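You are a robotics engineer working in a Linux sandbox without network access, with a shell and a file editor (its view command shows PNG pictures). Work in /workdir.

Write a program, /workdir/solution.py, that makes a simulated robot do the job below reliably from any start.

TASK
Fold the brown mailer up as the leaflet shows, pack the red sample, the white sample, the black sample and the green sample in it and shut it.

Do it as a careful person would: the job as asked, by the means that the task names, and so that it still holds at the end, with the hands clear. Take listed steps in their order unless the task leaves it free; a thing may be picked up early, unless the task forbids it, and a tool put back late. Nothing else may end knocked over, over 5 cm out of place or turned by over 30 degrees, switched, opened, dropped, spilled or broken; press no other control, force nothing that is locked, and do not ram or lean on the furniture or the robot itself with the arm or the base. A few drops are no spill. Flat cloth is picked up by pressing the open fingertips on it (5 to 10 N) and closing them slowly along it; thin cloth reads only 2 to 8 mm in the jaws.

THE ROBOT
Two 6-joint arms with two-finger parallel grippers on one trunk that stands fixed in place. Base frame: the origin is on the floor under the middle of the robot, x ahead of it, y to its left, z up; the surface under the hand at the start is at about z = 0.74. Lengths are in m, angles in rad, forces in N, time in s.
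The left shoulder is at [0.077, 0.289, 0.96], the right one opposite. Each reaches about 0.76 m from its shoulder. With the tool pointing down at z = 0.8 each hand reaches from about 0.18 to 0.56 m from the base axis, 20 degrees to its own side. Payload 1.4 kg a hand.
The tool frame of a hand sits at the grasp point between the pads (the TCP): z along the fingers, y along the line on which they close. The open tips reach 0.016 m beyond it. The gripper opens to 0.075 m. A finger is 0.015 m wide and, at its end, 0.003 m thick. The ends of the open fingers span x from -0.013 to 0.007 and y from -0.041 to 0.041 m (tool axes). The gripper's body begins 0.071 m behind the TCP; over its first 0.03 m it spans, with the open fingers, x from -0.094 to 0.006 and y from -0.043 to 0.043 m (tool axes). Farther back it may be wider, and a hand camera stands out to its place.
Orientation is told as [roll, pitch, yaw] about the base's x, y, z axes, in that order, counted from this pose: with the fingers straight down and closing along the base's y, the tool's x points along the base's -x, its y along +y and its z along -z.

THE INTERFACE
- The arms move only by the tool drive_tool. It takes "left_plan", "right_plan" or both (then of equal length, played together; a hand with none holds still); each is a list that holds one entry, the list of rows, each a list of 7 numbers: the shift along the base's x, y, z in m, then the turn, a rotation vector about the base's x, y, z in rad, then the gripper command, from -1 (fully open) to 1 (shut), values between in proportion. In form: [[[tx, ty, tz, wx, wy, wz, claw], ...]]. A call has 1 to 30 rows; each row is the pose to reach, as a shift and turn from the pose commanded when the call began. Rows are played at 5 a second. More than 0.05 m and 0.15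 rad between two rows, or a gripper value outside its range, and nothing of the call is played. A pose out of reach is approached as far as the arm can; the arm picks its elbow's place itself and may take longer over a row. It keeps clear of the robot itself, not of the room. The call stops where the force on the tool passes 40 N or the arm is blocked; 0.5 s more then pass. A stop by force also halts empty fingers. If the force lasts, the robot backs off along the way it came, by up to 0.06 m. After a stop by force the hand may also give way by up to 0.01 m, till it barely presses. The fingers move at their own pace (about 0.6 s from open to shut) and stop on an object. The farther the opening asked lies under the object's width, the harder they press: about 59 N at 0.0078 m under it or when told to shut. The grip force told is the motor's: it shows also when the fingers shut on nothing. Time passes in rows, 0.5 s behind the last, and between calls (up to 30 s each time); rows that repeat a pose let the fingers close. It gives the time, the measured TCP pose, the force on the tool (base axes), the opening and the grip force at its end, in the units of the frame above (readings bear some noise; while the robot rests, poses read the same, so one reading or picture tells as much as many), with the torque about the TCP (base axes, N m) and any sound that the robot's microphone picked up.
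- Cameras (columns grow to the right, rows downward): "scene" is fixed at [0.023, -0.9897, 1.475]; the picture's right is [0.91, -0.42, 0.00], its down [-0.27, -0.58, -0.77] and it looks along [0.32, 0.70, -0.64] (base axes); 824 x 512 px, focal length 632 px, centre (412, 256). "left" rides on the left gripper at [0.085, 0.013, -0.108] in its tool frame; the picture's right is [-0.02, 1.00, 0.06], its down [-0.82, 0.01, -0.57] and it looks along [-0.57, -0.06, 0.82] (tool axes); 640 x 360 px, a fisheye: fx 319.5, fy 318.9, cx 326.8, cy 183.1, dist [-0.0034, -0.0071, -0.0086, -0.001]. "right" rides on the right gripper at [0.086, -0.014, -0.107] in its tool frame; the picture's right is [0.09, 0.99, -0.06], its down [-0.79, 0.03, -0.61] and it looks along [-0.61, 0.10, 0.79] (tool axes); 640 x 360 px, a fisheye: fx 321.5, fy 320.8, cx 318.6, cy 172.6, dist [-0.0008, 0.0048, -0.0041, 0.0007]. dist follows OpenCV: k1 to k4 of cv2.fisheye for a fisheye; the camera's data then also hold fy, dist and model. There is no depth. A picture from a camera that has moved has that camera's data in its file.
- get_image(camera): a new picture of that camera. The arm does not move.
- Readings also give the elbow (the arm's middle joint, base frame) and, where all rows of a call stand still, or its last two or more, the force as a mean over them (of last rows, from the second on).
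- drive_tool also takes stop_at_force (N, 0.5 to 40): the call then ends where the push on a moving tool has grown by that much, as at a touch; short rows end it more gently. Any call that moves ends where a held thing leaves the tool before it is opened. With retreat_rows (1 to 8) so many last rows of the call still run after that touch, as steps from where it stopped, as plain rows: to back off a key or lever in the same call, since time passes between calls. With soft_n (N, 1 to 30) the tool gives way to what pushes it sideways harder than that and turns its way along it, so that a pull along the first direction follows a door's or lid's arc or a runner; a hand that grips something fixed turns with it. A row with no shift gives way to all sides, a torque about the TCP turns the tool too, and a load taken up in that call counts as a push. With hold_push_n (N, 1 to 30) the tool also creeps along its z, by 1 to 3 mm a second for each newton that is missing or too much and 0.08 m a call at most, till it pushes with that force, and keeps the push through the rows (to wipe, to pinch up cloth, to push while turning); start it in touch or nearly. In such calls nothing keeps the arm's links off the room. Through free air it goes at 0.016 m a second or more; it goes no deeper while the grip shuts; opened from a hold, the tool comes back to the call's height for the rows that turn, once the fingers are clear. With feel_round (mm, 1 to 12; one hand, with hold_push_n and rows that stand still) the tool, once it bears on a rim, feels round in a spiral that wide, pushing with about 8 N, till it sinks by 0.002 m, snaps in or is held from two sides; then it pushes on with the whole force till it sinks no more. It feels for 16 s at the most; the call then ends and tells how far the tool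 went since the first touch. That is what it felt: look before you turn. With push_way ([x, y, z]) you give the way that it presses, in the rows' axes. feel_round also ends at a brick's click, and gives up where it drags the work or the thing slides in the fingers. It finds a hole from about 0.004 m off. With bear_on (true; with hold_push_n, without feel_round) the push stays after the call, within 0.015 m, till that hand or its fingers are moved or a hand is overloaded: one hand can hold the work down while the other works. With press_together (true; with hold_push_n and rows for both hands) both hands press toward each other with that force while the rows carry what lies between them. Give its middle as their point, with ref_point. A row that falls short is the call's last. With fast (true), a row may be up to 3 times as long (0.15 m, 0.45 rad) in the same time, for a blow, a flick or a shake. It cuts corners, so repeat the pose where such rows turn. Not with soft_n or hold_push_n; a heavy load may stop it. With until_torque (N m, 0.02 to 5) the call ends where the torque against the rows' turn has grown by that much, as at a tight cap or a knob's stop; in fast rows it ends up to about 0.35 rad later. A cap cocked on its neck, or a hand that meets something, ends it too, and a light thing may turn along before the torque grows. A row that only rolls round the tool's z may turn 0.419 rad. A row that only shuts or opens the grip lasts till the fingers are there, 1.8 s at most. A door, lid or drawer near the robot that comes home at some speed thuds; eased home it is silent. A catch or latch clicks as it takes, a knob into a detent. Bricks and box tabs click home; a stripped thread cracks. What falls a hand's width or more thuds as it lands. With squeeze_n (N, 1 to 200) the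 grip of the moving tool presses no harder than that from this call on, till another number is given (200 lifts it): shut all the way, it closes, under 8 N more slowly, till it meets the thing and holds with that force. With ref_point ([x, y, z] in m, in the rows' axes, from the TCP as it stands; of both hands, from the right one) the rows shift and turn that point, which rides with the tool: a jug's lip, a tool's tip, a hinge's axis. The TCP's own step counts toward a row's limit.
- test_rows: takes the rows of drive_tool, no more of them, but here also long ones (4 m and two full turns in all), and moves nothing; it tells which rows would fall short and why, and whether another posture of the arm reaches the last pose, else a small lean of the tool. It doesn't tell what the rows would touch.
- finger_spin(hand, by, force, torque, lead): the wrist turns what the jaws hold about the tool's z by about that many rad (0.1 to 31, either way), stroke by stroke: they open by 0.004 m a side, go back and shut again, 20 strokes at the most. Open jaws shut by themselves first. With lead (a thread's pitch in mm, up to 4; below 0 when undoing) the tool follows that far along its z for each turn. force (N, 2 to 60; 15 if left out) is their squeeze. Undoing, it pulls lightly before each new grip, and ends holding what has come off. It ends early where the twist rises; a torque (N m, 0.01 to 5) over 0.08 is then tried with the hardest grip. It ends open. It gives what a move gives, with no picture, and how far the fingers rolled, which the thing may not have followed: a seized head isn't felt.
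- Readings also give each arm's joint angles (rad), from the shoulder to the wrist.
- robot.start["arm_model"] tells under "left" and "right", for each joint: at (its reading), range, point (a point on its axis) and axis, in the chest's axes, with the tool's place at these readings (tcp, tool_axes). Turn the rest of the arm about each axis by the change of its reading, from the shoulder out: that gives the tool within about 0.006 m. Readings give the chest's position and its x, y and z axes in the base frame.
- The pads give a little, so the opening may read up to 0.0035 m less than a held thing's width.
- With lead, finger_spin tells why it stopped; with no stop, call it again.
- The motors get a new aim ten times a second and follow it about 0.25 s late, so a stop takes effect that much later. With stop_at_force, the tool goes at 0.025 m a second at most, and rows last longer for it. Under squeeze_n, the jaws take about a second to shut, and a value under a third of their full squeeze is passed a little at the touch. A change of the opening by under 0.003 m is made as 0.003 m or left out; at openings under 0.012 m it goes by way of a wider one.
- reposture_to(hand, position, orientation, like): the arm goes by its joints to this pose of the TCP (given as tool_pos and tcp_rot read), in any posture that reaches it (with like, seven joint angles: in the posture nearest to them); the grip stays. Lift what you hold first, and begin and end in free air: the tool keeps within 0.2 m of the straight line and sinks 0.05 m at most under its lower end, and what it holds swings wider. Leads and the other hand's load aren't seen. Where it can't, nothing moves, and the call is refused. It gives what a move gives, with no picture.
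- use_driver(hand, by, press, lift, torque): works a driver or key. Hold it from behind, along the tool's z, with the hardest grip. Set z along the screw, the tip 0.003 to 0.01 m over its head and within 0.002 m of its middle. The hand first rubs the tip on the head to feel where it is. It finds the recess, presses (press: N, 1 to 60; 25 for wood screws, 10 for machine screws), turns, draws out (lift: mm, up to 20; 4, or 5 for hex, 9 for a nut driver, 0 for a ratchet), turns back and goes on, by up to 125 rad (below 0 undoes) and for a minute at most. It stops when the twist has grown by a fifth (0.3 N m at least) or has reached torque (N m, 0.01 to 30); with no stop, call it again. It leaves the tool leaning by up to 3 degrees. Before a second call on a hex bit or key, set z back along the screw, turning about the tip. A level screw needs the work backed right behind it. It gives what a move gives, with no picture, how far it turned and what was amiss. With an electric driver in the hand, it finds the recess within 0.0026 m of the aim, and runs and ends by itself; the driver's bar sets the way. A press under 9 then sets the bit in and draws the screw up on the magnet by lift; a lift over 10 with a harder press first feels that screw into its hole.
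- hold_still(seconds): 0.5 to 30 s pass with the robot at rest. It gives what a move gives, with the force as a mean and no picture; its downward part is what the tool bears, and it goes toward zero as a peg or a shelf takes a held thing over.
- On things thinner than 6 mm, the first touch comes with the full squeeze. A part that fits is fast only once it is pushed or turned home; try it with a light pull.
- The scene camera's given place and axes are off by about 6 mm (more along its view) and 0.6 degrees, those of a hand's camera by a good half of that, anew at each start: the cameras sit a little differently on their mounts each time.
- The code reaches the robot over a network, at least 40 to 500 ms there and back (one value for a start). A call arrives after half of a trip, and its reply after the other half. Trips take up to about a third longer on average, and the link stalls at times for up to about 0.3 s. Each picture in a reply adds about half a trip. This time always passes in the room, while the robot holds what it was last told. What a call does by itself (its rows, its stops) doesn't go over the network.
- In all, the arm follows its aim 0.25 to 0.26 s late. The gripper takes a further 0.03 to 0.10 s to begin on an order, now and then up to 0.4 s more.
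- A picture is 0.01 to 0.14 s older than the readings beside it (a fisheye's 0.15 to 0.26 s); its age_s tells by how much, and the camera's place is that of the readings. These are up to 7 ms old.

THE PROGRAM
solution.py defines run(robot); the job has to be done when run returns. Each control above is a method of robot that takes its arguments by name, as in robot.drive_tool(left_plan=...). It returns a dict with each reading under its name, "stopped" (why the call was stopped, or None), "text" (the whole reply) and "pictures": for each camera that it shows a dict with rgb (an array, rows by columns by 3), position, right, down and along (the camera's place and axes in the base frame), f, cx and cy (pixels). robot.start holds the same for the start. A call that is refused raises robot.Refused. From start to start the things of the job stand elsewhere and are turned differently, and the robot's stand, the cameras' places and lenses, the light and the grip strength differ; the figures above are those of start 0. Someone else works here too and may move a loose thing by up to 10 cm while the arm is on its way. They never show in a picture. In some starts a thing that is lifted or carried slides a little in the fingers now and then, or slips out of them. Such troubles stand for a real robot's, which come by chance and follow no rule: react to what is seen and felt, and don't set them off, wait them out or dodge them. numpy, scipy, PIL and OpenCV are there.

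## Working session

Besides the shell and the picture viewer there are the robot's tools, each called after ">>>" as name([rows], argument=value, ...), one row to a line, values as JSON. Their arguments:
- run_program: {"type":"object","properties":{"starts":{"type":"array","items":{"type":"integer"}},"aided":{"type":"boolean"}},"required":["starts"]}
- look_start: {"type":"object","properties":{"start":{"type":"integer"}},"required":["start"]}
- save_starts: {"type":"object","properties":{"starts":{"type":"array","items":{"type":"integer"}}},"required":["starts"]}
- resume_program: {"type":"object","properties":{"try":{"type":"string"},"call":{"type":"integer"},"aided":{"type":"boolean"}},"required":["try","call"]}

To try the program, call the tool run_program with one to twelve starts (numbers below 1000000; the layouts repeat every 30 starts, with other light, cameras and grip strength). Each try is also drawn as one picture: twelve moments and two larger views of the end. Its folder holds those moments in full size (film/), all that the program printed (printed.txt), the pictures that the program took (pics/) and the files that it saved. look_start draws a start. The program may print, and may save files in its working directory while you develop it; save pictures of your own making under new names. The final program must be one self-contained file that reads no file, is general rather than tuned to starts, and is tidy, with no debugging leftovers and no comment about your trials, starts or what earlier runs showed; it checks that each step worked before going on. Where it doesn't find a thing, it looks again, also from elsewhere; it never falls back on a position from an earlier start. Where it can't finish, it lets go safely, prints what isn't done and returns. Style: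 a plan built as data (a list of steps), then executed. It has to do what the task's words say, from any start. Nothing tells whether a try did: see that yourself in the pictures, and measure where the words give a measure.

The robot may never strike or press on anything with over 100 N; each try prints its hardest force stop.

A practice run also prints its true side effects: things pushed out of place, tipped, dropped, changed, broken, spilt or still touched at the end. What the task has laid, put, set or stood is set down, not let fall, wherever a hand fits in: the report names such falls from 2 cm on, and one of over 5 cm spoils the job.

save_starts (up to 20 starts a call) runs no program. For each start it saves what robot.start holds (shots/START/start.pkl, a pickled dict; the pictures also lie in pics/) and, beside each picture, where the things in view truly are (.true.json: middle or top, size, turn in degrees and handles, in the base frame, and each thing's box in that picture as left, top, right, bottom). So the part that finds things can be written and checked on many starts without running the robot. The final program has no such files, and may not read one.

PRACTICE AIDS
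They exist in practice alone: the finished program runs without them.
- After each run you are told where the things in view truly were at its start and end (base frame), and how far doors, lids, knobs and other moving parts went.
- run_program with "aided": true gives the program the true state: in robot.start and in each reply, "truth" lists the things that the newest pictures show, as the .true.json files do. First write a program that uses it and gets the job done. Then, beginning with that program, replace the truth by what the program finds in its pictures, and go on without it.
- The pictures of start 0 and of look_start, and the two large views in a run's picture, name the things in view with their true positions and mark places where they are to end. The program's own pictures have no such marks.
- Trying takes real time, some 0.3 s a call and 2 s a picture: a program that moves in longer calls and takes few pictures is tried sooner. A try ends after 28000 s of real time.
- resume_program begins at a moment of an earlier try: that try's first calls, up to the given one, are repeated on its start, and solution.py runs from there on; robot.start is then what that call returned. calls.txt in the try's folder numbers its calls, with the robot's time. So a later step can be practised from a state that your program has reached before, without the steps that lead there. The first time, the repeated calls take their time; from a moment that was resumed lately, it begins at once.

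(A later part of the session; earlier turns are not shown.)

```bash
cd /workdir && cat src/30_eyes.py
```

```text
# ---------------------------------------------------------------- pictures


class View:
    """One picture. Its camera's true pose, and with it the robot's outline, are filled in by Eyes."""

    def __init__(self, camera, picture, joints, gaps):
        self.camera, self.joints, self.gaps = camera, joints, gaps
        self.rgb = cv2.GaussianBlur(np.float32(picture["rgb"]), (0, 0), 0.8) + 4
        self.focal = np.array([picture["f"], picture.get("fy") or picture["f"]])
        self.centre = np.array([picture["cx"], picture["cy"]])
        self.fisheye = picture["dist"] if picture.get("model") == "fisheye" else None
        self.pose = shift(*np.multiply(picture["position"], 1000))
        left, _, right = np.linalg.svd(np.transpose([picture["right"], picture["down"], picture["along"]]))
        self.pose[:3, :3] = left @ right
        self.mount = inv(links(camera, joints[camera])[-1]) @ self.pose if camera in SIDE else self.pose
        self.slack = np.zeros(6)
        self.clear = self.tint = self.brown = self.card = None

    def pixels(self, local):
        """Where points, given in the camera's own frame, fall in the picture."""
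        if self.fisheye is None:
            return self.centre + self.focal * local[..., :2] / np.maximum(local[..., 2:], 1)
        radius = np.hypot(local[..., :1], local[..., 1:2]) + 1e-9
        angle = np.minimum(np.arctan2(radius, local[..., 2:]), 1.4)
        bent = angle * np.polyval([*self.fisheye[::-1], 1], angle ** 2)
        return self.centre + self.focal * local[..., :2] * (bent / radius)

    def project(self, points):
        return self.pixels(carry(inv(self.pose), points))

    def read(self, image, points):
        """The image's values at these points of the room, 0 outside the picture."""
        where = np.float32(self.project(points))
        return cv2.remap(image, where if where.ndim == 3 else where[None], None, cv2.INTER_LINEAR)

    def hide(self, balls):
        """Mark what the robot covers, and the dark corners of a fisheye."""
        clear = np.ones(self.rgb.shape[:2], np.uint8)
        if self.fisheye is not None:
            clear = cv2.circle(0 * clear, np.int32(self.centre).tolist(), int(0.96 * self.focal[0]), 1, -1)
        ring = np.arange(0, 360, 30)[:, None]
        for middle, radius in zip(carry(inv(self.pose), balls[:, :3]), balls[:, 3]):
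            if middle[2] > 0 and norm(middle) > 1.05 * radius:
                axes = np.linalg.svd(middle[None])[2] * radius / np.sqrt(1 - radius ** 2 / (middle @ middle))
                cv2.fillPoly(clear, [np.int32(self.pixels(middle + cos(ring) * axes[1] + sin(ring) * axes[2]))], 0)
        self.clear = np.float32(clear)

    def balance(self, white):
        """Express the colours against the table's: brightness, warmth and greenness, all as logarithms."""
        red, green, blue = np.moveaxis(np.log(self.rgb / np.float32(white)), -1, 0)
        self.tint = np.dstack([green, red - blue, green - (red + blue) / 2])
        self.brown = ramp(red - blue, 0.09, 0.25) * self.clear
        self.card = 2 * self.brown - self.clear

    def silhouette(self, mailer, folds, names=PANELS):
        mask = np.zeros(self.rgb.shape[:2], np.uint8)
        for name, pose in panel_poses(folds).items():
            for face in (-CARD / 2, CARD / 2) if name in names else ():
                outline = self.project(carry(mailer @ pose @ shift(z=face), EDGES[name][0]))
                cv2.fillPoly(mask, [np.int32(np.clip(outline, -3000, 3000) * 8)], 1, shift=3)
        return np.float32(mask)

    def outline(self, mailer, folds, names):
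        """The points of these panels that bound the mailer in the picture, and the outward way at each."""
        points, ways = [], []
        for name, pose in panel_poses(folds).items():
            if name in names:
                edge, way, corner = EDGES[name]
                points.append([carry(pose @ shift(z=face), edge[corner > 3]) for face in (-CARD / 2, CARD / 2)])
                ways.append(way[corner > 3] @ pose[:3, :3].T)
        points, ways = np.tile(np.concatenate(points, 1), (1, 2, 1)), np.vstack(ways)
        spots = self.project(carry(mailer, points))
        along = self.project(carry(mailer, points[0] + np.r_[ways, -ways])) - spots[0]
        outward = along[:, ::-1] * (1, -1) / (norm(along, axis=1, keepdims=True) + 1e-9)
        outer = ((spots * outward).sum(-1).argmax(0), np.arange(len(outward)))
        points, spots = points[outer], spots[outer]
        covered = profile(self.silhouette(mailer, folds), spots, outward, [-4, -2, 2, 3.5, 5]) > 0.5
        keep = (covered == (True, True, False, False, False)).all(1)
        return points[keep], spots[keep], outward[keep]

    def card_edges(self, spots, outward, span):
        """How far outward of each spot the card ends, in pixels, and whether it ends within the span."""
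        steps = np.arange(-span - 5, span + 5.1, 0.5)
        blue, warmth, clear = (profile(image, spots, outward, steps)
                               for image in (self.rgb[..., 2], self.tint[..., 1], self.clear))
        inner, outer = np.s_[:, 2:-18], np.s_[:, 18:-2]
        slope = blue[:, 11:-9] - blue[:, 9:-11]
        likely = (warmth[inner] - warmth[outer] > 0.15) & (blue[outer] > 1.2 * blue[inner])
        strength = slope * likely * (clear[inner] * clear[outer] > 0.9)
        rows, peak = np.arange(len(spots)), 1 + strength[:, 1:-1].argmax(1)
        before, at, after = (slope[rows, peak + step] for step in (-1, 0, 1))
        fine = np.clip(0.25 * (before - after) / np.minimum(before - 2 * at + after, -1e-6), -0.5, 0.5)
        return steps[10 + peak] + fine, (strength[rows, peak] > 2.5) & (at >= np.maximum(before, after))


def profile(image, spots, ways, steps):
    """The image's values along a line through each spot."""
    where = spots[:, None] + ways[:, None] * np.asarray(steps)[:, None]
    return ndimage.map_coordinates(image, [where[..., 1], where[..., 0]], order=1)


def slopes(function, values, which):
    """The derivatives of a function by some of its values."""
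    steps, base = 0.01 * np.eye(len(values)), function(values)
    result = np.zeros((len(base), len(values)))
    for index in which:
        result[:, index] = (function(values + steps[index]) - base) / 0.01
    return result


def fingertip(brightness, guess):
    """The pixel at which the dark finger near this guess ends."""
    corner = np.int32(guess) - (25, 22)
    patch = brightness[corner[1]:corner[1] + 50, corner[0]:corner[0] + 50]
    patch = cv2.resize(patch, None, fx=4, fy=4, interpolation=cv2.INTER_CUBIC)
    level = (np.percentile(patch[-30:], 15) + np.percentile(patch[:40], 30)) / 2
    for _ in range(2):
        blobs = ndimage.label(patch < level)[0]
        rows, columns = np.nonzero(blobs == 1 + np.bincount(blobs[-1], minlength=2)[1:].argmax())
        end = rows < rows.min() + 12
        column, row = columns[end].mean(), rows[end].mean() - 6.5
        level = ndimage.map_coordinates(patch, [[row - 15, row + 23], [column] * 2], order=1, mode="nearest").mean()
    return corner + (np.array([column, row]) + 0.5) / 4 - 0.5


class Eyes:
    """Keeps the mailer's place and the errors of the arms and cameras fitted to the pictures.

    The flat blank serves as the gauge. Each arm has 24 errors: the offsets and the gains of its
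    joints, and a shift and turn each of its base and of its camera.
    """
    PART = {"left": np.arange(24), "right": np.arange(24, 48), "scene": np.arange(48, 54)}
    SPOT, HEIGHT = np.arange(54, 57), 57

    def __init__(self):
        arm = np.diag([0.5] * 3 + [2.3] * 3 + [0.7] * 6 + [3] * 3 + [0.5, 0.5, 0.3] + [4] * 3 + [0.35] * 3)
        arm[12:14, 3:6] += 2.3 * np.array([(4.3, 0, 0), (0, 1.6, -0.75)])  # wrist offsets turn the tips more than move them
        spread = block_diag(arm, arm, np.diag([6, 6, 15, 0.6, 0.6, 0.6, 50, 50, 20, 10]))
        self.doubt = spread @ spread.T
        self.state = np.r_[np.zeros(57), 742]
        self.white = {}

    @property
    def spot(self):
        return self.state[self.SPOT]

    @property
    def table(self):
        return self.state[self.HEIGHT] - CARD / 2

    def mailer(self, state=None):
        x, y, yaw, z = (self.state if state is None else state)[-4:]
        return shift(x, y, z) @ turn(z=yaw)

    def tool(self, hand, joints, state=None):
        """Where the tool truly is when the joints read like this."""
        offsets, gains, base, _ = (self.state if state is None else state)[self.PART[hand]].reshape(4, 6)
        joints = joints + offsets + gains / 100 * (joints - JOINT_MIDDLE)
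        return arm_base(hand) @ nudge(base) @ inv(arm_base(hand)) @ links(hand, joints)[-1]

    def joints(self, hand, pose):
        """How the joints read when the tool truly has this pose, and what they have to spare."""
        offsets, gains, base, _ = self.state[self.PART[hand]].reshape(4, 6)
        joints, spare = joints_for(hand, arm_base(hand) @ inv(arm_base(hand) @ nudge(base)) @ pose)
        return joints - offsets - gains / 100 * (joints - JOINT_MIDDLE), spare

    def camera(self, view, state):
        on_mount = view.mount @ nudge(state[self.PART[view.camera][-6:]])
        return self.tool(view.camera, view.joints[view.camera], state) @ on_mount if view.camera in SIDE else on_mount

    def develop(self, views):
        """Give the views their true poses, mask the robot and take the colour cast out."""
        for view in views:
            view.pose = self.camera(view, self.state) @ nudge(view.slack)
            balls = {hand: arm_balls(hand, self.tool(hand, view.joints[hand]), view.gaps[hand]) for hand in SIDE}
            view.hide(np.vstack([some[:-2] if hand == view.camera else some + (0, 0, 0, 8)
                                 for hand, some in balls.items()]))
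        top = grid(np.arange(320, 680, 8), np.arange(-500, 500, 8), [self.table])
        for camera in {view.camera for view in views} - set(self.white):
            seen = np.vstack([view.read(view.rgb, top)[view.read(view.clear, top) > 0.99]
                              for view in views if view.camera == camera])
            self.white[camera] = np.median(seen[seen[:, 2] >= np.percentile(seen[:, 2], 75)], 0)
        for view in views:
            view.balance(self.white[view.camera])

    def fit_mounts(self, views):
        """Correct the place of each hand's camera by where it sees its own open fingertips."""
        for hand in SIDE:
            own = [view for view in views if view.camera == hand]
            view, mount = own[0], self.PART[hand][-6:]
            tips = [(7.5, side * (np.mean([each.gaps[hand] for each in own]) / 2 + 1.5), 15) for side in (1, -1)]

            def expected(state):
                return view.pixels(carry(inv(view.mount @ nudge(state[mount])), tips)).ravel()

            brightness = np.median([each.rgb.max(2) for each in own], 0)
            seen = np.ravel([fingertip(brightness, guess) for guess in expected(self.state).reshape(2, 2)])
            start = self.state.copy()
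            for _ in range(3):
                slope = slopes(expected, self.state, mount)
                gain = self.doubt @ slope.T @ inv(slope @ self.doubt @ slope.T + 0.6 ** 2 * np.eye(4))
                self.state = start + gain @ (seen - expected(self.state) + slope @ (self.state - start))
            self.doubt -= gain @ slope @ self.doubt

    def seek(self, views, folds, spots, step):
        """The spot, near one of these, where the mailer's shape best matches the brown in the views."""
        inside, outside = card_points(folds, 33), grid(np.arange(-180, 370, 26), np.arange(-286, 287, 26), [0])
        away = cKDTree(card_points(folds, 8)[:, :2]).query(outside[:, :2])[0]
        outside = outside[(away > 12) & (away < 45)]

        def score(some):
            on, off = (lay_out(some, points + (0, 0, self.table)) for points in (inside, outside))
            return sum(view.read(view.card, on).sum(1) - view.read(view.brown, off).sum(1) for view in views)

        return climb(score, spots, step, 4)

    def fit(self, views, folds, names=PANELS, spans=(16, 10, 6, 4, 3), learn=False):
        """Fit the mailer's outline to the views; with learn, fit the errors of the arms as well.

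        Returns the share of the outline in view that was found where it should be.
        """
        free = np.arange(len(self.state)) if learn else self.SPOT
        start, doubt = self.state.copy(), self.doubt.copy()
        doubt[self.SPOT, self.SPOT] += np.square([30, 30, 10])
        looseness = np.diag(1 / np.square([1.2, 1.2, 1.2, 0.25, 0.25, 0.25]))
        for span in spans:
            weight = inv(doubt)
            pull = weight @ (start - self.state)
            terms, hits, wanted = [], 0, 0
            for view in views:
                view.pose = self.camera(view, self.state) @ nudge(view.slack)
                points, spots, outward = view.outline(self.mailer(), folds, names)
                miss, found = view.card_edges(spots, outward, span)
                local = carry(inv(view.pose) @ self.mailer(), points)
                by_camera = slopes(lambda six: (view.pixels(carry(inv(nudge(six)), local)) * outward).sum(1),
                                   np.zeros(6), range(6))
                back = inv(self.camera(view, self.state)) @ self.mailer()
                by_state = slopes(lambda state: change(np.eye(4), back @ inv(self.mailer(state)) @ self.camera(view, state)),
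                                  self.state, np.intersect1d(free, [*self.PART[view.camera], *self.SPOT, self.HEIGHT]))
                trust = by_camera.T * found / ((span / 4) ** 2 + miss ** 2)
                stiff = trust @ by_camera
                push = trust @ miss + stiff @ view.slack
                give = inv(stiff + looseness * (1 if view.camera in SIDE else 400))
                weight += by_state.T @ (stiff - stiff @ give @ stiff) @ by_state
                pull += by_state.T @ (push - stiff @ give @ push)
                terms.append((give @ push, give @ stiff @ by_state))
                hits += np.sum(found & (abs(miss) < 1.5))
                wanted += np.sum(profile(view.clear, spots, outward, [-4, 4]).min(1) > 0.9)
            step = np.zeros(len(start))
            step[free] = solve(weight[np.ix_(free, free)], pull[free])
            self.state += step
            for view, (slack, relief) in zip(views, terms):
                view.slack = slack - relief @ step
        share = hits / max(wanted, 60)
        if learn and share > 0.6:
            self.doubt = inv(weight)
        elif learn:
            self.state = start
        self.develop(views)
        return share

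    def gauge(self, views, folds, name, angles):
        """The one of these angles of a crease that best matches the views, or else is nearest to the one in folds."""
        def match(angle):
            shapes = (view.silhouette(self.mailer(), {**folds, name: angle}) for view in views)
            return sum(np.vdot(shape, view.card) for shape, view in zip(shapes, views)) - 4 * abs(angle - folds[name])

        return max(angles, key=match)
```

```bash
cd /workdir && cat src/35_table.py src/40_hands.py
```

```text
# ---------------------------------------------------------------- things on the table


def paint(view, colour):
    """How much each pixel looks like the top of this sample, from 0 to 1."""
    light, warmth, green = np.moveaxis(view.tint, -1, 0)
    grey = ramp(warmth, 0.25, 0.1) * ramp(abs(green), 0.12, 0.07)
    dark = ramp(light - cv2.blur(cv2.dilate(light, np.ones((45, 45))), (25, 25)), -0.3, -0.55)
    like = {"red": ramp(warmth - 2 * green, 0.45, 0.7) * ramp(green, -0.02, -0.06),
            "green": ramp(green, 0.07, 0.14),
            "black": grey * np.maximum(dark * ramp(light, -0.25, -0.5), ramp(light, -0.7, -1)),
            "white": grey * (1 - dark) * ramp(light, -1, -0.7)}[colour]
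    return like * view.clear


def find_sample(views, colour, floor, spots, step):
    """The spot, near one of these, where a sample of this colour lies, and how well it matches (0 to 1).

    A sample has a painted top with a groove along it, and brown sides.
    """
    rim, along, corner = (part[::2] for part in trace(SAMPLE[:2] / 2 * [(1, 1), (1, -1), (-1, -1), (-1, 1)]))
    rim, outward = rim[corner > 3] + (0, 0, floor), np.cross((0, 0, 1), along[corner > 3])
    up = np.array([0, 0, SAMPLE[2]])
    top = np.vstack([rim - 1.5 * outward, grid((-20, 0, 20), (-11, 11), [floor])]) + up
    shape = (top[abs(top[:, 1]) > 3], grid(range(-25, 26, 10), [0], [floor]) + up,
             rim + 0.2 * up, rim + 0.85 * up, rim + 2 * outward + up, rim + 4 * outward)
    looks = []
    for view in views:
        like = paint(view, colour)
        line = cv2.morphologyEx(view.tint[..., 0] * (-1 if colour == "white" else 1), cv2.MORPH_TOPHAT, np.ones((9, 9)))
        looks.append((view, like, ramp(line, 0.02, 0.1) * view.clear, view.brown * (1 - like),
                      view.clear - (view.brown if colour == "white" else like)))

    def score(some):
        face, groove, low, high, beyond, before = (lay_out(some, points) for points in shape)
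        normals = lay_out(some * (0, 0, 1), outward)
        total, seen = np.zeros((5, len(some))), np.full((5, len(some)), 0.03)
        for view, like, line, side, unlike in looks:
            rays = view.pose[:3, 3] - high
            distance = norm(rays, axis=-1)
            shown = ramp((rays * normals).sum(-1) / distance, 0.08, 0.4)
            clear = view.read(view.clear, high)
            parts = ((view.read(like, face), clear), (view.read(unlike, beyond), clear),
                     ((view.read(side, low) + view.read(side, high)) / 2 * shown, clear * shown),
                     (view.read(view.brown, before) * shown, clear * shown), (view.read(line, groove), clear))
            sharpness = (view.focal[0] / distance[:, 0]) ** 2
            total += sharpness * [found.mean(1) for found, _ in parts]
            seen += sharpness * [could.mean(1) for _, could in parts]
        face, beyond, sides, before, groove = np.minimum(total / seen, 1)
        return face * (0.1 + 0.9 * beyond) * (0.2 + 0.8 * sides) * (1 - 0.7 * before) * (0.4 + 0.6 * groove)

    return climb(score, spots, step, 7)


def find_packed(views, colour, floor, spots):
    """As find_sample, for a sample on the brown floor of the box: only its paint tells it."""
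    top = grid(np.linspace(-28, 28, 8), (-18, -12, -6, 6, 12, 18), [floor + SAMPLE[2]])
    likes = [paint(view, colour) for view in views]

    def score(some):
        points = lay_out(some, top)
        return (sum(view.read(like, points) for view, like in zip(views, likes))
                / (0.1 + sum(view.read(view.clear, points) for view in views))).mean(1)

    return climb(score, spots, (5, 5, 12), 4)


class Table:
    """A map of the table top: how far each place is from its near edge and from anything in the way."""
    CELL, X, Y = 5, np.arange(60, 1000, 5), np.arange(-800, 801, 5)

    def __init__(self, views, height, loose):
        """loose holds points all over the mailer and the samples, which are not in the way."""
        cells = grid(self.X, self.Y, [height]).reshape(len(self.X), len(self.Y), 3)
        x, y = cells[..., 0], cells[..., 1]
        bare, seen = 0.05, 0.05
        for view in views:
            light, warmth, green = np.moveaxis(cv2.GaussianBlur(view.tint, (0, 0), 1), -1, 0)
            plain = (np.hypot(*np.gradient(light)) < 0.022) & (abs(warmth) < 0.24) & (abs(green) < 0.08) & (light > -0.9)
            rays = view.pose[:3, 3] - cells
            detail = view.focal[0] * rays[..., 2] / (rays ** 2).sum(-1)
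            weight = detail * view.read(cv2.erode(view.clear, np.ones((25, 25))), cells)
            bare, seen = bare + weight * view.read(np.float32(plain), cells), seen + weight
        away = cKDTree(loose[:, :2]).query(cells[..., :2], distance_upper_bound=50)[0]
        bare, covered = bare / seen, away < 26

        def edges(slope):
            """How sharply the bare top ends toward the robot and toward the wall, on lines of this slope."""
            use = ~covered & (abs(y) < 500)
            line = np.int32(np.clip((x - slope * y - self.X[0])[use] / self.CELL, 0, len(self.X) - 1))
            level = (np.bincount(line, bare[use], len(self.X)) + 1) / (np.bincount(line, None, len(self.X)) + 1)
            wide = ndimage.uniform_filter1d(level, 9)
            return (np.roll(wide, -7) ** 4 - level) * (self.X < 380), (np.roll(wide, 7) - level) * (self.X > 640)

        self.slope = max(np.arange(-0.2, 0.2, 0.005), key=lambda slope: sum(edge.max() for edge in edges(slope)))
        self.near, far = (self.X[edge.argmax()] for edge in edges(self.slope))
        depth = x - self.slope * y
        free = ((ndimage.uniform_filter(bare, 2) > 0.5) & (depth < far)) | covered | (depth < self.near + 25)
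        patches = ndimage.label(ndimage.distance_transform_edt(free & (depth > self.near)) > 5)[0]
        top = patches == np.bincount(patches[(away < 8) & (patches > 0)]).argmax()
        free &= (ndimage.distance_transform_edt(~top) <= 6) | (depth < self.near + 25)
        self.distances = ndimage.distance_transform_edt(free) * self.CELL

    def room(self, points):
        where = (np.moveaxis(points[..., :2] - (self.X[0], self.Y[0]), -1, 0)) / self.CELL
        return ndimage.map_coordinates(self.distances, where, order=1, mode="nearest")

    def inset(self, points):
        return points[..., 0] - self.slope * points[..., 1] - self.near


def sample_points(spots, height=0):
    return lay_out(spots, grid(np.linspace(-0.5, 0.5, 7), np.linspace(-0.5, 0.5, 5), [0]) * SAMPLE + (0, 0, height))


# ---------------------------------------------------------------- moving the hands

Aim = namedtuple("Aim", "pose gap wrench")


class Trouble(Exception):
    """A step has not gone as it should."""


def need(condition, otherwise):
    if not condition:
        raise Trouble(otherwise)


def tilt(inward=0, forward=0, spin=0):
    """An attitude of the hand, counted from fingers down; the fingers then point inward and forward."""
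    return turn(y=-forward) @ turn(x=-inward) @ turn(z=spin)


def aim(place, attitude=np.eye(4), gap=0, point=TIP, force=(0, 0, 0), torque=(0, 0, 0), contact=None):
    """The hand with this point of it at the place, exerting a force there (or at contact) and a torque."""
    pose = shift(*place) @ attitude @ DOWN @ shift(*np.negative(point))
    lever = pose[:3, :3] @ (contact or point)
    return Aim(pose, gap, np.r_[force, np.cross(lever, force) + torque])


def placed(frame, goal, side=1):
    """An aim, given in this frame and mirrored if side is -1, in the room."""
    mirror = np.diag([1, side, 1, 1])
    axes = (frame @ mirror)[:3, :3]
    return Aim(frame @ mirror @ goal.pose @ mirror, goal.gap, np.r_[axes @ goal.wrench[:3], side * axes @ goal.wrench[3:]])


def blend(first, second, share):
    return Aim(between(first.pose, second.pose, share), *(a + (b - a) * share for a, b in zip(first[1:], second[1:])))


def strides(first, second, longest, widest):
    step = change(first, second)
    return max(norm(step[:3]) / longest, norm(step[3:]) / widest)


class Hands:
    """Moves the tools to their true aims. The joints are springs, so a force is made by aiming beyond."""

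    def __init__(self, robot, eyes):
        self.robot, self.eyes, self.reading = robot, eyes, robot.start
        self.sent, self.aims, self.drift, self.heard = {}, {}, {}, ""
        for hand in SIDE:
            self.start_afresh(hand, self.gap(hand))

    def gap(self, hand):
        return 1000 * self.reading[f"{hand}_opening"]

    def joints(self, hand):
        roll, pitch, yaw = np.degrees(self.reading[f"{hand}_tcp_rot"])
        place = np.multiply(self.reading[f"{hand}_tool_pos"], 1000)
        return joints_for(hand, shift(*place) @ turn(z=yaw) @ turn(y=pitch) @ turn(x=roll) @ DOWN)[0]

    def pose(self, hand):
        return self.eyes.tool(hand, self.joints(hand))

    def start_afresh(self, hand, gap):
        self.sent[hand] = links(hand, self.joints(hand))[-1]
        self.aims[hand] = Aim(self.pose(hand), gap, np.zeros(6))
        self.drift[hand] = self.joints(hand), np.zeros(6)

    def view(self, camera):
        picture = self.robot.get_image(camera=camera)["pictures"][camera]
        return View(camera, picture, {hand: self.joints(hand) for hand in SIDE}, {hand: self.gap(hand) for hand in SIDE})

    def swing(self, hand, goal, start=None):
        """The way to an aim on which all joints turn evenly."""
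        start = start or self.aims[hand]
        first, last = (self.eyes.joints(hand, end.pose)[0] for end in (start, goal))
        count = int(strides(start.pose, goal.pose, 80, 13) + abs(last - first)[5] / 60) + 1
        return [blend(start, goal, share)._replace(pose=self.eyes.tool(hand, first + (last - first) * share))
                for share in np.arange(1, count) / count] + [goal]

    def move(self, paths, speed=150, wait=0, **options):
        """Lead each hand along its list of aims, in step with the other, then wait for so many seconds."""
        rows = [{hand: self.aims[hand] for hand in paths}]
        for index in range(max(map(len, paths.values()))):
            legs = {hand: (rows[-1][hand], path[min(index, len(path) - 1)]) for hand, path in paths.items()}
            count = int(np.ceil(max(max(strides(a.pose, b.pose, speed / 5, 7.5), abs(b.gap - a.gap) / 25,
                                        norm(b.wrench[:3] - a.wrench[:3]) / 6, 1) for a, b in legs.values()) - 1e-6))
            rows += [{hand: blend(*leg, (row + 1) / count) for hand, leg in legs.items()} for row in range(count)]
        rows = rows[1:] + rows[-1:] * round(5 * wait)
        self.heard = ""
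        while rows:
            rows = self.play(rows, options)

    def command(self, hand, goal):
        """The pose to ask for: beyond the aim by what the friction and the wanted force take up."""
        joints = self.eyes.joints(hand, goal.pose)[0]
        before, way = self.drift[hand]
        way = np.clip(way + 2 * (joints - before), -1, 1)
        self.drift[hand] = joints, way
        joints = joints + way * JOINT_LAG + joint_torques(hand, joints, goal.wrench) / JOINT_STIFFNESS
        return links(hand, np.clip(joints, *JOINT_RANGE))[-1]

    def play(self, rows, options):
        """Send the rows, and return what is left to do if the robot breaks off because a finger lost touch."""
        orders, last = [], self.sent
        for index, row in enumerate(rows):
            poses = {hand: self.command(hand, goal) for hand, goal in row.items()}
            count = 1 + int(max(strides(last[hand], poses[hand], 49, 8.4) for hand in row))
            orders += [(index, {hand: between(last[hand], poses[hand], (part + 1) / count) for hand in row})
                       for part in range(count)]
            last = poses
        for first in range(0, len(orders), 30):
            batch = orders[first:first + 30]
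            plans = {f"{hand}_plan": [[self.order(hand, poses[hand], rows[index][hand].gap) for index, poses in batch]]
                     for hand in rows[0]}
            self.reading = self.robot.drive_tool(**plans, **options)
            text, stopped = self.reading["text"], self.reading["stopped"]
            self.heard += "".join(re.findall(r"heard:.*", text))
            if stopped or "out of reach" in text:
                number = re.search(r"row (\d+)", stopped or text)
                index = batch[min(int(number[1]), len(batch)) - 1 if number else 0][0]
                wanted = {**self.aims, **rows[index]}
                for hand in SIDE if stopped else rows[0]:
                    self.start_afresh(hand, wanted[hand].gap)
                need(stopped and "left the tool" in stopped, stopped or "a pose was out of reach")
                return [{**wanted, **row} for row in rows[index:]]
            self.sent.update(batch[-1][1])
            self.aims.update(rows[batch[-1][0]])
        return []

    def order(self, hand, pose, gap):
        step = change(self.sent[hand], pose)
        return np.r_[step[:3] / 1000, np.radians(step[3:]), np.clip(1 - 2 * gap / WIDEST, -1, 1)].tolist()
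```

```bash
cd /workdir && cat src/50_job.py src/55_carry.py src/57_slide.py
```

```text
# ---------------------------------------------------------------- the job and what is known about it

CAMERAS = ("left", "right", "scene")
HOME = aim((260, 270, 930), gap=WIDEST)
LOOKOUT = aim((-70, 125, 170), tilt(0, 8, -10), WIDEST)
SURVEY = [aim(place, tilt(*attitude), WIDEST) for place, attitude in (
    ((250, 300, 970), (0, 0, 0)), ((260, 100, 970), (0, 0, 0)), ((400, 170, 950), (0, 0, 60)),
    ((350, 150, 880), (40, 0, 85)), ((330, 100, 860), (25, 0, 0)), ((380, 200, 940), (0, 0, -80)))]
CLOSE_UPS = [aim(place, tilt(*attitude), WIDEST) for place, attitude in (
    ((-20, 160, 70), (45, 5, 0)), ((20, 130, 110), (55, 0, 88)), ((-70, 130, 60), (0, 0, 0)),
    ((0, 130, 50), (-10, 27, 0)), ((-10, 170, 130), (25, 5, -75)))]
ANYWHERE = grid(np.arange(170, 760, 14), np.arange(-640, 641, 14), np.arange(0, 180, 45))


class Job:
    def __init__(self, robot):
        self.eyes = Eyes()
        self.hands = Hands(robot, self.eyes)
        self.folds = dict.fromkeys(PANELS, 0)
        self.samples, self.packed = {}, {}
        self.table = self.route = None

    def go(self, hand, path, other=None, **options):
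        """Lead a hand along aims in the mailer's frame, and the other hand along other if that is given."""
        paths = {hand: path, OTHER[hand]: other}
        self.hands.move({hand: [placed(self.eyes.mailer(), goal, SIDE[hand]) for goal in path]
                         for hand, path in paths.items() if path}, **options)

    def visit(self, goal, frame=None, hands=SIDE):
        """Swing the hands through free air to an aim in a frame, the mailer's unless one is given."""
        frame = self.eyes.mailer() if frame is None else frame
        self.hands.move({hand: self.hands.swing(hand, placed(frame, goal, SIDE[hand])) for hand in hands}, 220, 0.2)

    def look(self, cameras=CAMERAS):
        views = [self.hands.view(camera) for camera in cameras]
        self.eyes.develop(views)
        return views

    def locate(self, views, panels=PANELS):
        """Bring the mailer's place up to date by the outline of these panels."""
        before = self.eyes.spot
        share = self.eyes.fit(views, self.folds, panels)
        if share < 0.55:
            first = self.eyes.spot
            for view in views:
                view.slack = np.zeros(6)
            self.eyes.develop(views)
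            around = before + grid(np.arange(-120, 121, 20), np.arange(-120, 121, 20), np.arange(-40, 41, 10))
            self.eyes.state[Eyes.SPOT] = self.eyes.seek(views, self.folds, around, (10, 10, 5))[0]
            again = self.eyes.fit(views, self.folds, panels, (30, 20, 12, 8, 5, 3, 3))
            if again < max(share, 0.3):
                self.eyes.state[Eyes.SPOT] = first if share > 0.3 else before
            need(max(share, again) > 0.3, "the mailer was not seen")

    def gauge(self, views, name, low, high, step=4):
        self.folds[name] = self.eyes.gauge(views, self.folds, name, range(low, high + 1, step))
        return self.folds[name]

    def spy(self, views, colour, spots):
        """Note where a sample lies on the table, if the views show it near one of the spots."""
        spot, match = find_sample(views, colour, self.eyes.table, spots, (6, 6, 18))
        found = match > (0.28 if colour == "white" else 0.12)
        if found:
            self.samples[colour] = spot
        return found

    def let_go(self):
        """Stop pressing, open, draw the fingers out and go to the lookout."""
        self.hands.move({hand: [Aim(self.hands.pose(hand), goal.gap, np.zeros(6))]
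                         for hand, goal in self.hands.aims.items()}, squeeze_n=200)
        paths = {}
        for hand, goal in self.hands.aims.items():
            loose = goal._replace(gap=max(goal.gap, min(self.hands.gap(hand) + 20, WIDEST)))
            back = loose._replace(pose=goal.pose @ shift(z=-45))
            rise = max(0, self.eyes.table + 130 - back.pose[2, 3])
            paths[hand] = [loose] * 3 + [back, loose._replace(pose=shift(z=rise) @ back.pose)]
        self.hands.move(paths, 100)
        self.visit(LOOKOUT)


# ---------------------------------------------------------------- finding things


def survey(job):
    """Find the flat blank and the samples, learn the arms' errors and map the table."""
    eyes, views = job.eyes, []
    for goal in SURVEY:
        job.visit(goal, np.eye(4))
        views += [job.hands.view(camera) for camera in (SIDE if views else CAMERAS)]
    eyes.fit_mounts(views)
    eyes.develop(views)
    places = np.arange(220, 620, 30), np.arange(-300, 301, 30)
    guesses = [eyes.seek(views, {}, grid(*places, np.arange(yaw, yaw + 60, 15)), (15, 15, 7))
               for yaw in range(-150, 180, 60)]
    for spot, _ in sorted(guesses, key=lambda guess: -guess[1]):
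        eyes.state[Eyes.SPOT] = *spot[:2], wrap(spot[2])
        if eyes.fit(views, {}, spans=(40, 30, 20, 12, 8, 5, 3, 3), learn=True) > 0.6:
            break
    else:
        raise Trouble("the flat mailer was not seen")
    for colour in COLOURS:
        if not job.spy(views, colour, ANYWHERE):
            search(job, colour)
    loose = [carry(eyes.mailer(), card_points({}, 8)), *sample_points(list(job.samples.values()))]
    job.table = Table(views, eyes.table, np.vstack(loose))


def search(job, colour):
    """Look all over the table for a sample, from one place after another."""
    views = []
    for goal in (HOME, aim((400, 260, 900), tilt(0, 10, 30), WIDEST), aim((330, 200, 930), tilt(0, 15, -40), WIDEST)):
        job.visit(goal, np.eye(4))
        views += job.look()
        if job.spy(views, colour, ANYWHERE):
            return
    raise Trouble(f"the {colour} sample was not seen")


# ---------------------------------------------------------------- carrying samples

SQUEEZE, HOVER = 15, 55
Grip = namedtuple("Grip", "hand twist lean ahead", defaults=[0])
SLOTS = [(x, side * 42, lean, ahead) for x, lean, ahead in ((29, 38, -8), (-21, 22, 0)) for side in (1, -1)]
DOORSTEP = (0, 215)


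def on_sample(job, spot, grip, rise=0, gap=WIDEST, press=0):
    frame = shift(*spot[:2], job.eyes.table) @ turn(z=spot[2] + grip.twist)
    return placed(frame, aim((grip.ahead, 0, 6 + rise), tilt(0, grip.lean), gap, force=(0, 0, -press)))


def clearance(job, hand, path, things):
    """About how many mm the arm has to spare along a path; things is a tree of points to keep off."""
    least = np.inf
    for goal in path:
        balls = arm_balls(hand, goal.pose, goal.gap)
        middles, radii = balls[:, :3], balls[:, 3]
        height = middles[:, 2] - radii - job.eyes.table
        trunk = np.maximum(middles[:, 0] - 178, middles[:, 2] - 855) - radii
        clutter = np.maximum(job.table.room(middles) - radii - 10, height - 275)
        least = min(least, 3 * (job.eyes.joints(hand, goal.pose)[1] - 2), trunk.min(), clutter.min(),
                    height[radii > 12].min() - 8, (things.query(middles)[0] - radii).min() - 2)
    return least


def plan_carry(job, colour, targets):
    """A grip on the sample and the first of the target spots to which it can be carried."""
    spot = job.samples[colour]
    others = [sample_points(place, job.eyes.table + SAMPLE[2])[0] for name, place in job.samples.items() if name != colour]
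    card = carry(job.eyes.mailer(), card_points(job.folds, 10))
    things = cKDTree(np.vstack([card[card[:, 2] > job.eyes.table + 5], np.zeros((1, 3)), *others]))
    hand = "left" if spot[1] > job.route[-1][1] else "right"
    options = []
    for twist, cost in ((0, 0), (90, 15), (14, 20), (-14, 20), (27, 35), (-27, 35)):
        for grip in (Grip(hand, twist + half, lean) for half in (0, 180) for lean in (0, 15, -15, 30, 42)):
            room = clearance(job, hand, [on_sample(job, spot, grip, rise) for rise in (0, HOVER)], things)
            if room > 0:
                room = min(room, clearance(job, hand, way_to(job, on_sample(job, spot, grip, HOVER), hand), things))
                options.append((cost + abs(grip.lean) / 2 + abs(wrap(spot[2] + grip.twist)) / 15 - min(room, 25), room, grip))
    for _, room, grip in sorted(options):
        for target in targets if room > 0 else ():
            start, end, down, up = (on_sample(job, *at) for at in (
                (spot, grip, 28), (target, grip, 28), (target, grip), (target, grip, HOVER)))
            if clearance(job, hand, [down], things) > 5 and clearance(
                    job, hand, way_to(job, up, hand) + level(job.hands.swing(hand, end, start)), things) > 0:
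                return grip, target
    raise Trouble(f"no way to take the {colour} sample")


def way_to(job, goal, hand):
    """From the hand's home to an aim low over the table, coming down only at the end."""
    above = goal._replace(pose=shift(-15, 0, 45) @ goal.pose)
    home = placed(np.eye(4), HOME, SIDE[hand])
    return [home, *job.hands.swing(hand, above, home), goal]


def level(path):
    return [goal._replace(pose=shift(z=path[-1].pose[2, 3] - goal.pose[2, 3]) @ goal.pose) for goal in path]


def take(job, colour, grip):
    """From hovering over the sample, look at it closely and grip it."""
    before = job.samples[colour]
    near = before + grid(np.arange(-24, 25, 12), np.arange(-24, 25, 12), (-30, 0, 30))
    need(job.spy(job.look([grip.hand]), colour, near), f"the {colour} sample is no longer there")
    spot = job.samples[colour]
    need(norm(spot[:2] - before[:2]) < 15 and abs(spot[2] - before[2]) < 15, f"the {colour} sample has moved")
    job.hands.move({grip.hand: [on_sample(job, spot, grip, rise) for rise in (30, 18, 9, 3, 0)]}, wait=0.2)
    job.hands.move({grip.hand: [on_sample(job, spot, grip, gap=0)]}, wait=0.8, squeeze_n=SQUEEZE)
    still_held(job, colour, grip)
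    return spot


def still_held(job, colour, grip):
    width = SAMPLE[0 if grip.twist % 180 == 90 else 1]
    need(abs(job.hands.gap(grip.hand) - width) < 6, f"the {colour} sample is not in the fingers")


def put(job, spot, grip, height, gap, rise):
    """Set the held sample down, open to the gap and rise."""
    at = partial(on_sample, job, spot, grip)
    job.hands.move({grip.hand: [at(height + 8, 0), at(height + 3, 0), at(height, 0, 1.5)]}, 80, 0.2)
    job.hands.move({grip.hand: [at(height, gap)] * 4 + [at(height + 20, gap), at(rise, gap)]}, 80)


def move_sample(job, colour, targets):
    """Carry a sample low over the table to the first target spot that can be reached."""
    grip, target = plan_carry(job, colour, targets)
    hand = grip.hand
    job.visit(HOME, np.eye(4))
    job.hands.move({hand: way_to(job, on_sample(job, job.samples[colour], grip, HOVER), hand)}, 200, 0.2)
    spot = take(job, colour, grip)
    start, end = on_sample(job, spot, grip, 28, 0), on_sample(job, target, grip, 28, 0)
    job.hands.move({hand: [start] + level(job.hands.swing(hand, end, start))})
    still_held(job, colour, grip)
    put(job, target, grip, 0, WIDEST, HOVER)
    job.samples[colour] = target + (0, 0, wrap(grip.twist, 90))
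    seen = job.spy(job.look([hand]), colour, job.samples[colour] + grid((-12, 0, 12), (-12, 0, 12), [0]))
    job.hands.move({hand: way_to(job, on_sample(job, target, grip, HOVER), hand)[::-1]}, 200, squeeze_n=200)
    need(seen, f"the {colour} sample is not where it was put")


def in_room(spot, x, y, yaw):
    """A spot given in the frame of another spot, in the room."""
    return np.r_[lay_out(spot, [(x, y, 0)])[0, 0, :2], spot[2] + yaw]


def pack(job, colour):
    """Lay the sample square beside the box, take it by its ends and set it into a free corner."""
    hand = "left" if job.samples[colour][1] > job.route[-1][1] else "right"
    doorstep = in_room(job.eyes.spot, DOORSTEP[0], SIDE[hand] * DOORSTEP[1], 90)
    for _ in range(3):
        off = job.samples[colour] - doorstep
        if norm(off[:2]) < 15 and abs(wrap(off[2], 180)) < 12:
            break
        move_sample(job, colour, [doorstep + (0, 0, yaw) for yaw in (0, 180, 45, 225, 135, 315, 90, 270)])
    else:
        raise Trouble(f"the {colour} sample does not lie ready")
    job.visit(LOOKOUT)
    job.locate(job.look(), BODY)
    taken = np.array([(0, 0, 0), *job.packed.values()])

    def worth(slot):
        return min(norm(taken[:, :2] - in_room(job.eyes.spot, *slot[:2], 0)[:2], axis=1).min(), 42), slot[1] * SIDE[hand]

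    x, y, lean, ahead = max(SLOTS, key=worth)
    slot, grip = in_room(job.eyes.spot, x, y, 90), Grip(hand, -90, lean, ahead)
    job.samples[colour][2] = slot[2] + wrap(job.samples[colour][2] - slot[2], 180)
    job.visit(HOME, np.eye(4))
    job.hands.move({hand: way_to(job, on_sample(job, job.samples[colour], grip, HOVER), hand)}, 200, 0.2)
    spot = take(job, colour, grip)
    gate = in_room(job.eyes.spot, x - 15, SIDE[hand] * DOORSTEP[1], 90)
    job.hands.move({hand: [on_sample(job, spot, grip, 25, 0), on_sample(job, gate, grip, 82, 0)]})
    still_held(job, colour, grip)
    job.hands.move({hand: [on_sample(job, in_room(job.eyes.spot, x - 10, y, 90), grip, 82, 0),
                           on_sample(job, slot, grip, 45, 0)]}, 120)
    still_held(job, colour, grip)
    put(job, slot, grip, CARD, 69, 45)
    job.hands.move({hand: [on_sample(job, in_room(job.eyes.spot, x - 15, y, 90), grip, 110, 69)]}, squeeze_n=200)


def is_packed(job, colour):
    job.visit(LOOKOUT)
    views = job.look()
    job.locate(views, BODY)
    spots = np.array([in_room(job.eyes.spot, *spot) for spot in grid(range(-42, 43, 12), range(-72, 73, 12), range(0, 180, 30))])
    spot, match = find_packed(views[:2], colour, job.eyes.table + CARD, spots)
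    if match > 0.3:
        job.packed[colour] = spot
        job.samples.pop(colour, None)
    return colour in job.packed


# ---------------------------------------------------------------- sliding the blank to where both hands reach it

BEST_SPOT = np.array([392, 0, 0])
RIM = np.vstack([edge[0][::3] for edge in EDGES.values()])
WRISTS = grid((-20, 30, 80), (-410, -340, -270, 270, 340, 410), [0])
FINGERS = np.vstack([grid(range(-135, 330, 15), range(-180, 181, 15), [0]), grid(range(-45, 20, 15), range(-315, 316, 15), [0]),
                     grid(range(-30, 50, 15), range(-255, 256, 15), [0])])
HUB = 70


def glide(start, end, shares):
    """Spots of the blank on its way between two spots, as it turns about its hub."""
    start, end = (in_room(spot, HUB, 0, 0) for spot in (start, end))
    return np.array([in_room(start + (end - start) * share, -HUB, 0, 0) for share in shares])


def spots_along(route):
    return np.vstack([glide(a, b, np.linspace(0, 1, 2 + int(norm((b - a) * (1, 1, 4)) / 15))) for a, b in zip(route, route[1:])])


def plan_route(job):
    """Choose where to fold the mailer, and the way to slide it there."""
    table, start = job.table, job.eyes.spot

    def pinch(spots, points, wanted):
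        return np.maximum(wanted - table.room(lay_out(spots, points)), 0).max(1)

    spots = BEST_SPOT + grid(np.arange(-24, 33, 4), np.arange(-72, 73, 6), np.arange(-9, 10, 3))
    overhang = np.maximum(8 - table.inset(lay_out(spots, grid([-100], (-168, 168), [0]))).min(1), 0)
    costs = ((((spots - BEST_SPOT) / (5, 12, 2)) ** 2).sum(1) + abs(spots[:, 1] - start[1]) / 8 + overhang
             + 2 * pinch(spots, RIM, 25) + 10 * (table.room(lay_out(spots, RIM)) < 5).sum(1) + 1.5 * pinch(spots, WRISTS, 50))
    end = spots[costs.argmin()]
    routes = [[start, end]]
    for x, y in grid(np.arange(360, 500, 20), np.arange(-80, 161, 20)):
        routes.append([start, *(in_room((x, y, yaw), -HUB, 0, 0) for yaw in (start[2], end[2])), end])

    def cost(route):
        way = spots_along(route)
        return len(way) + pinch(way, RIM, 35).sum() + np.maximum(140 - lay_out(way, RIM)[..., 0].min(1), 0).sum()

    job.route = min(routes, key=cost)


def make_room(job):
    """Move aside each sample that the blank or the folding hands would meet."""
    plan_route(job)
    swept = cKDTree(np.vstack([*lay_out(spots_along(job.route), np.vstack([RIM, card_points({}, 20)]))])[:, :2])
    worked = cKDTree(lay_out(job.route[-1], FINGERS)[0, :, :2])

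    def leeway(points):
        return np.minimum(swept.query(points[:, :2])[0] - 25, worked.query(points[:, :2])[0] - 20)

    for colour in sorted(job.samples, key=lambda name: -abs(job.samples[name][1])):
        spot = job.samples[colour]
        if leeway(sample_points(spot)[0]).min() < 0:
            side = 1 if spot[1] > job.route[-1][1] else -1
            places = grid(np.arange(250, 580, 15), side * np.arange(150, 520, 15))
            others = cKDTree([place[:2] for name, place in job.samples.items() if name != colour])
            room = np.min([leeway(places) - 35, job.table.inset(places) - 42, job.table.room(places) - 60,
                           others.query(places)[0] - 85], 0)
            costs = norm(places - spot[:2], axis=1) / 2 + norm(places - (400, side * 300), axis=1) - 3 * np.minimum(room, 25)
            best = places[room > 0][costs[room > 0].argsort()[:60:3]]
            move_sample(job, colour, [np.r_[place, spot[2] + yaw] for place in best for yaw in (0, 40, -40, 80, -80)])


def drag(job, start, end):
    """Press both fingertips on the card and take it from one spot to the other."""
    flat = card_points(job.folds, 12)
    flat = flat[flat[:, 2] < 1]
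    tree = cKDTree(flat)
    flat = flat[tree.query_ball_point(flat, 46, return_length=True) >= 43]
    tracks = lay_out(glide(start, end, np.linspace(0, 1, 7)), flat + (0, 0, job.eyes.table + CARD))
    downs, pulls, ups = {}, {}, {}
    for hand, side in SIDE.items():
        costs = norm((tracks[..., :2] - (380, side * 115)) * (1, 1.5), axis=-1) + 5 * np.maximum(50 - job.table.inset(tracks), 0)
        track = tracks[:, costs.max(0).argmin()]
        lean = tilt(side * 22, 8)
        downs[hand] = [aim(track[0] + (0, 0, z), lean, force=(0, 0, -push)) for z, push in ((60, 0), (8, 0), (2, 0), (0, 8))]
        pulls[hand] = [aim(b, lean, force=3.5 * (b - a) / (norm(b - a) + 0.5) - (0, 0, 8)) for a, b in zip(track, track[1:])]
        ups[hand] = [aim(track[-1] + (0, 0, z), lean) for z in (0, 10, 70)]
    job.hands.move(downs)
    job.hands.move(pulls, 60, 0.2)
    job.hands.move(ups)


def slide_blank(job):
    while len(job.route) > 1:
        goal = job.route[1]
        for _ in range(12):
            start = job.eyes.spot
            off = in_room(goal, HUB, 0, 0) - in_room(start, HUB, 0, 0)
            if norm(off * (1, 1, 4)) < (8 if len(job.route) == 2 else 25):
                break
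            end = glide(start, goal, [min(1, 130 / norm(off * (1, 1, 3.5)))])[0]
            drag(job, start, end)
            job.eyes.state[Eyes.SPOT] = end
            job.visit(SURVEY[1], np.eye(4))
            job.locate(job.look())
        else:
            raise Trouble("the blank does not follow the fingers")
        del job.route[0]


def calibrate(job):
    """Learn the arms' errors anew, in attitudes like those of the folding."""
    views = []
    for goal in CLOSE_UPS + [LOOKOUT]:
        job.visit(goal)
        views += job.look(SIDE)
    need(job.eyes.fit(views, job.folds, learn=True) > 0.6, "the blank is not where it was")
```

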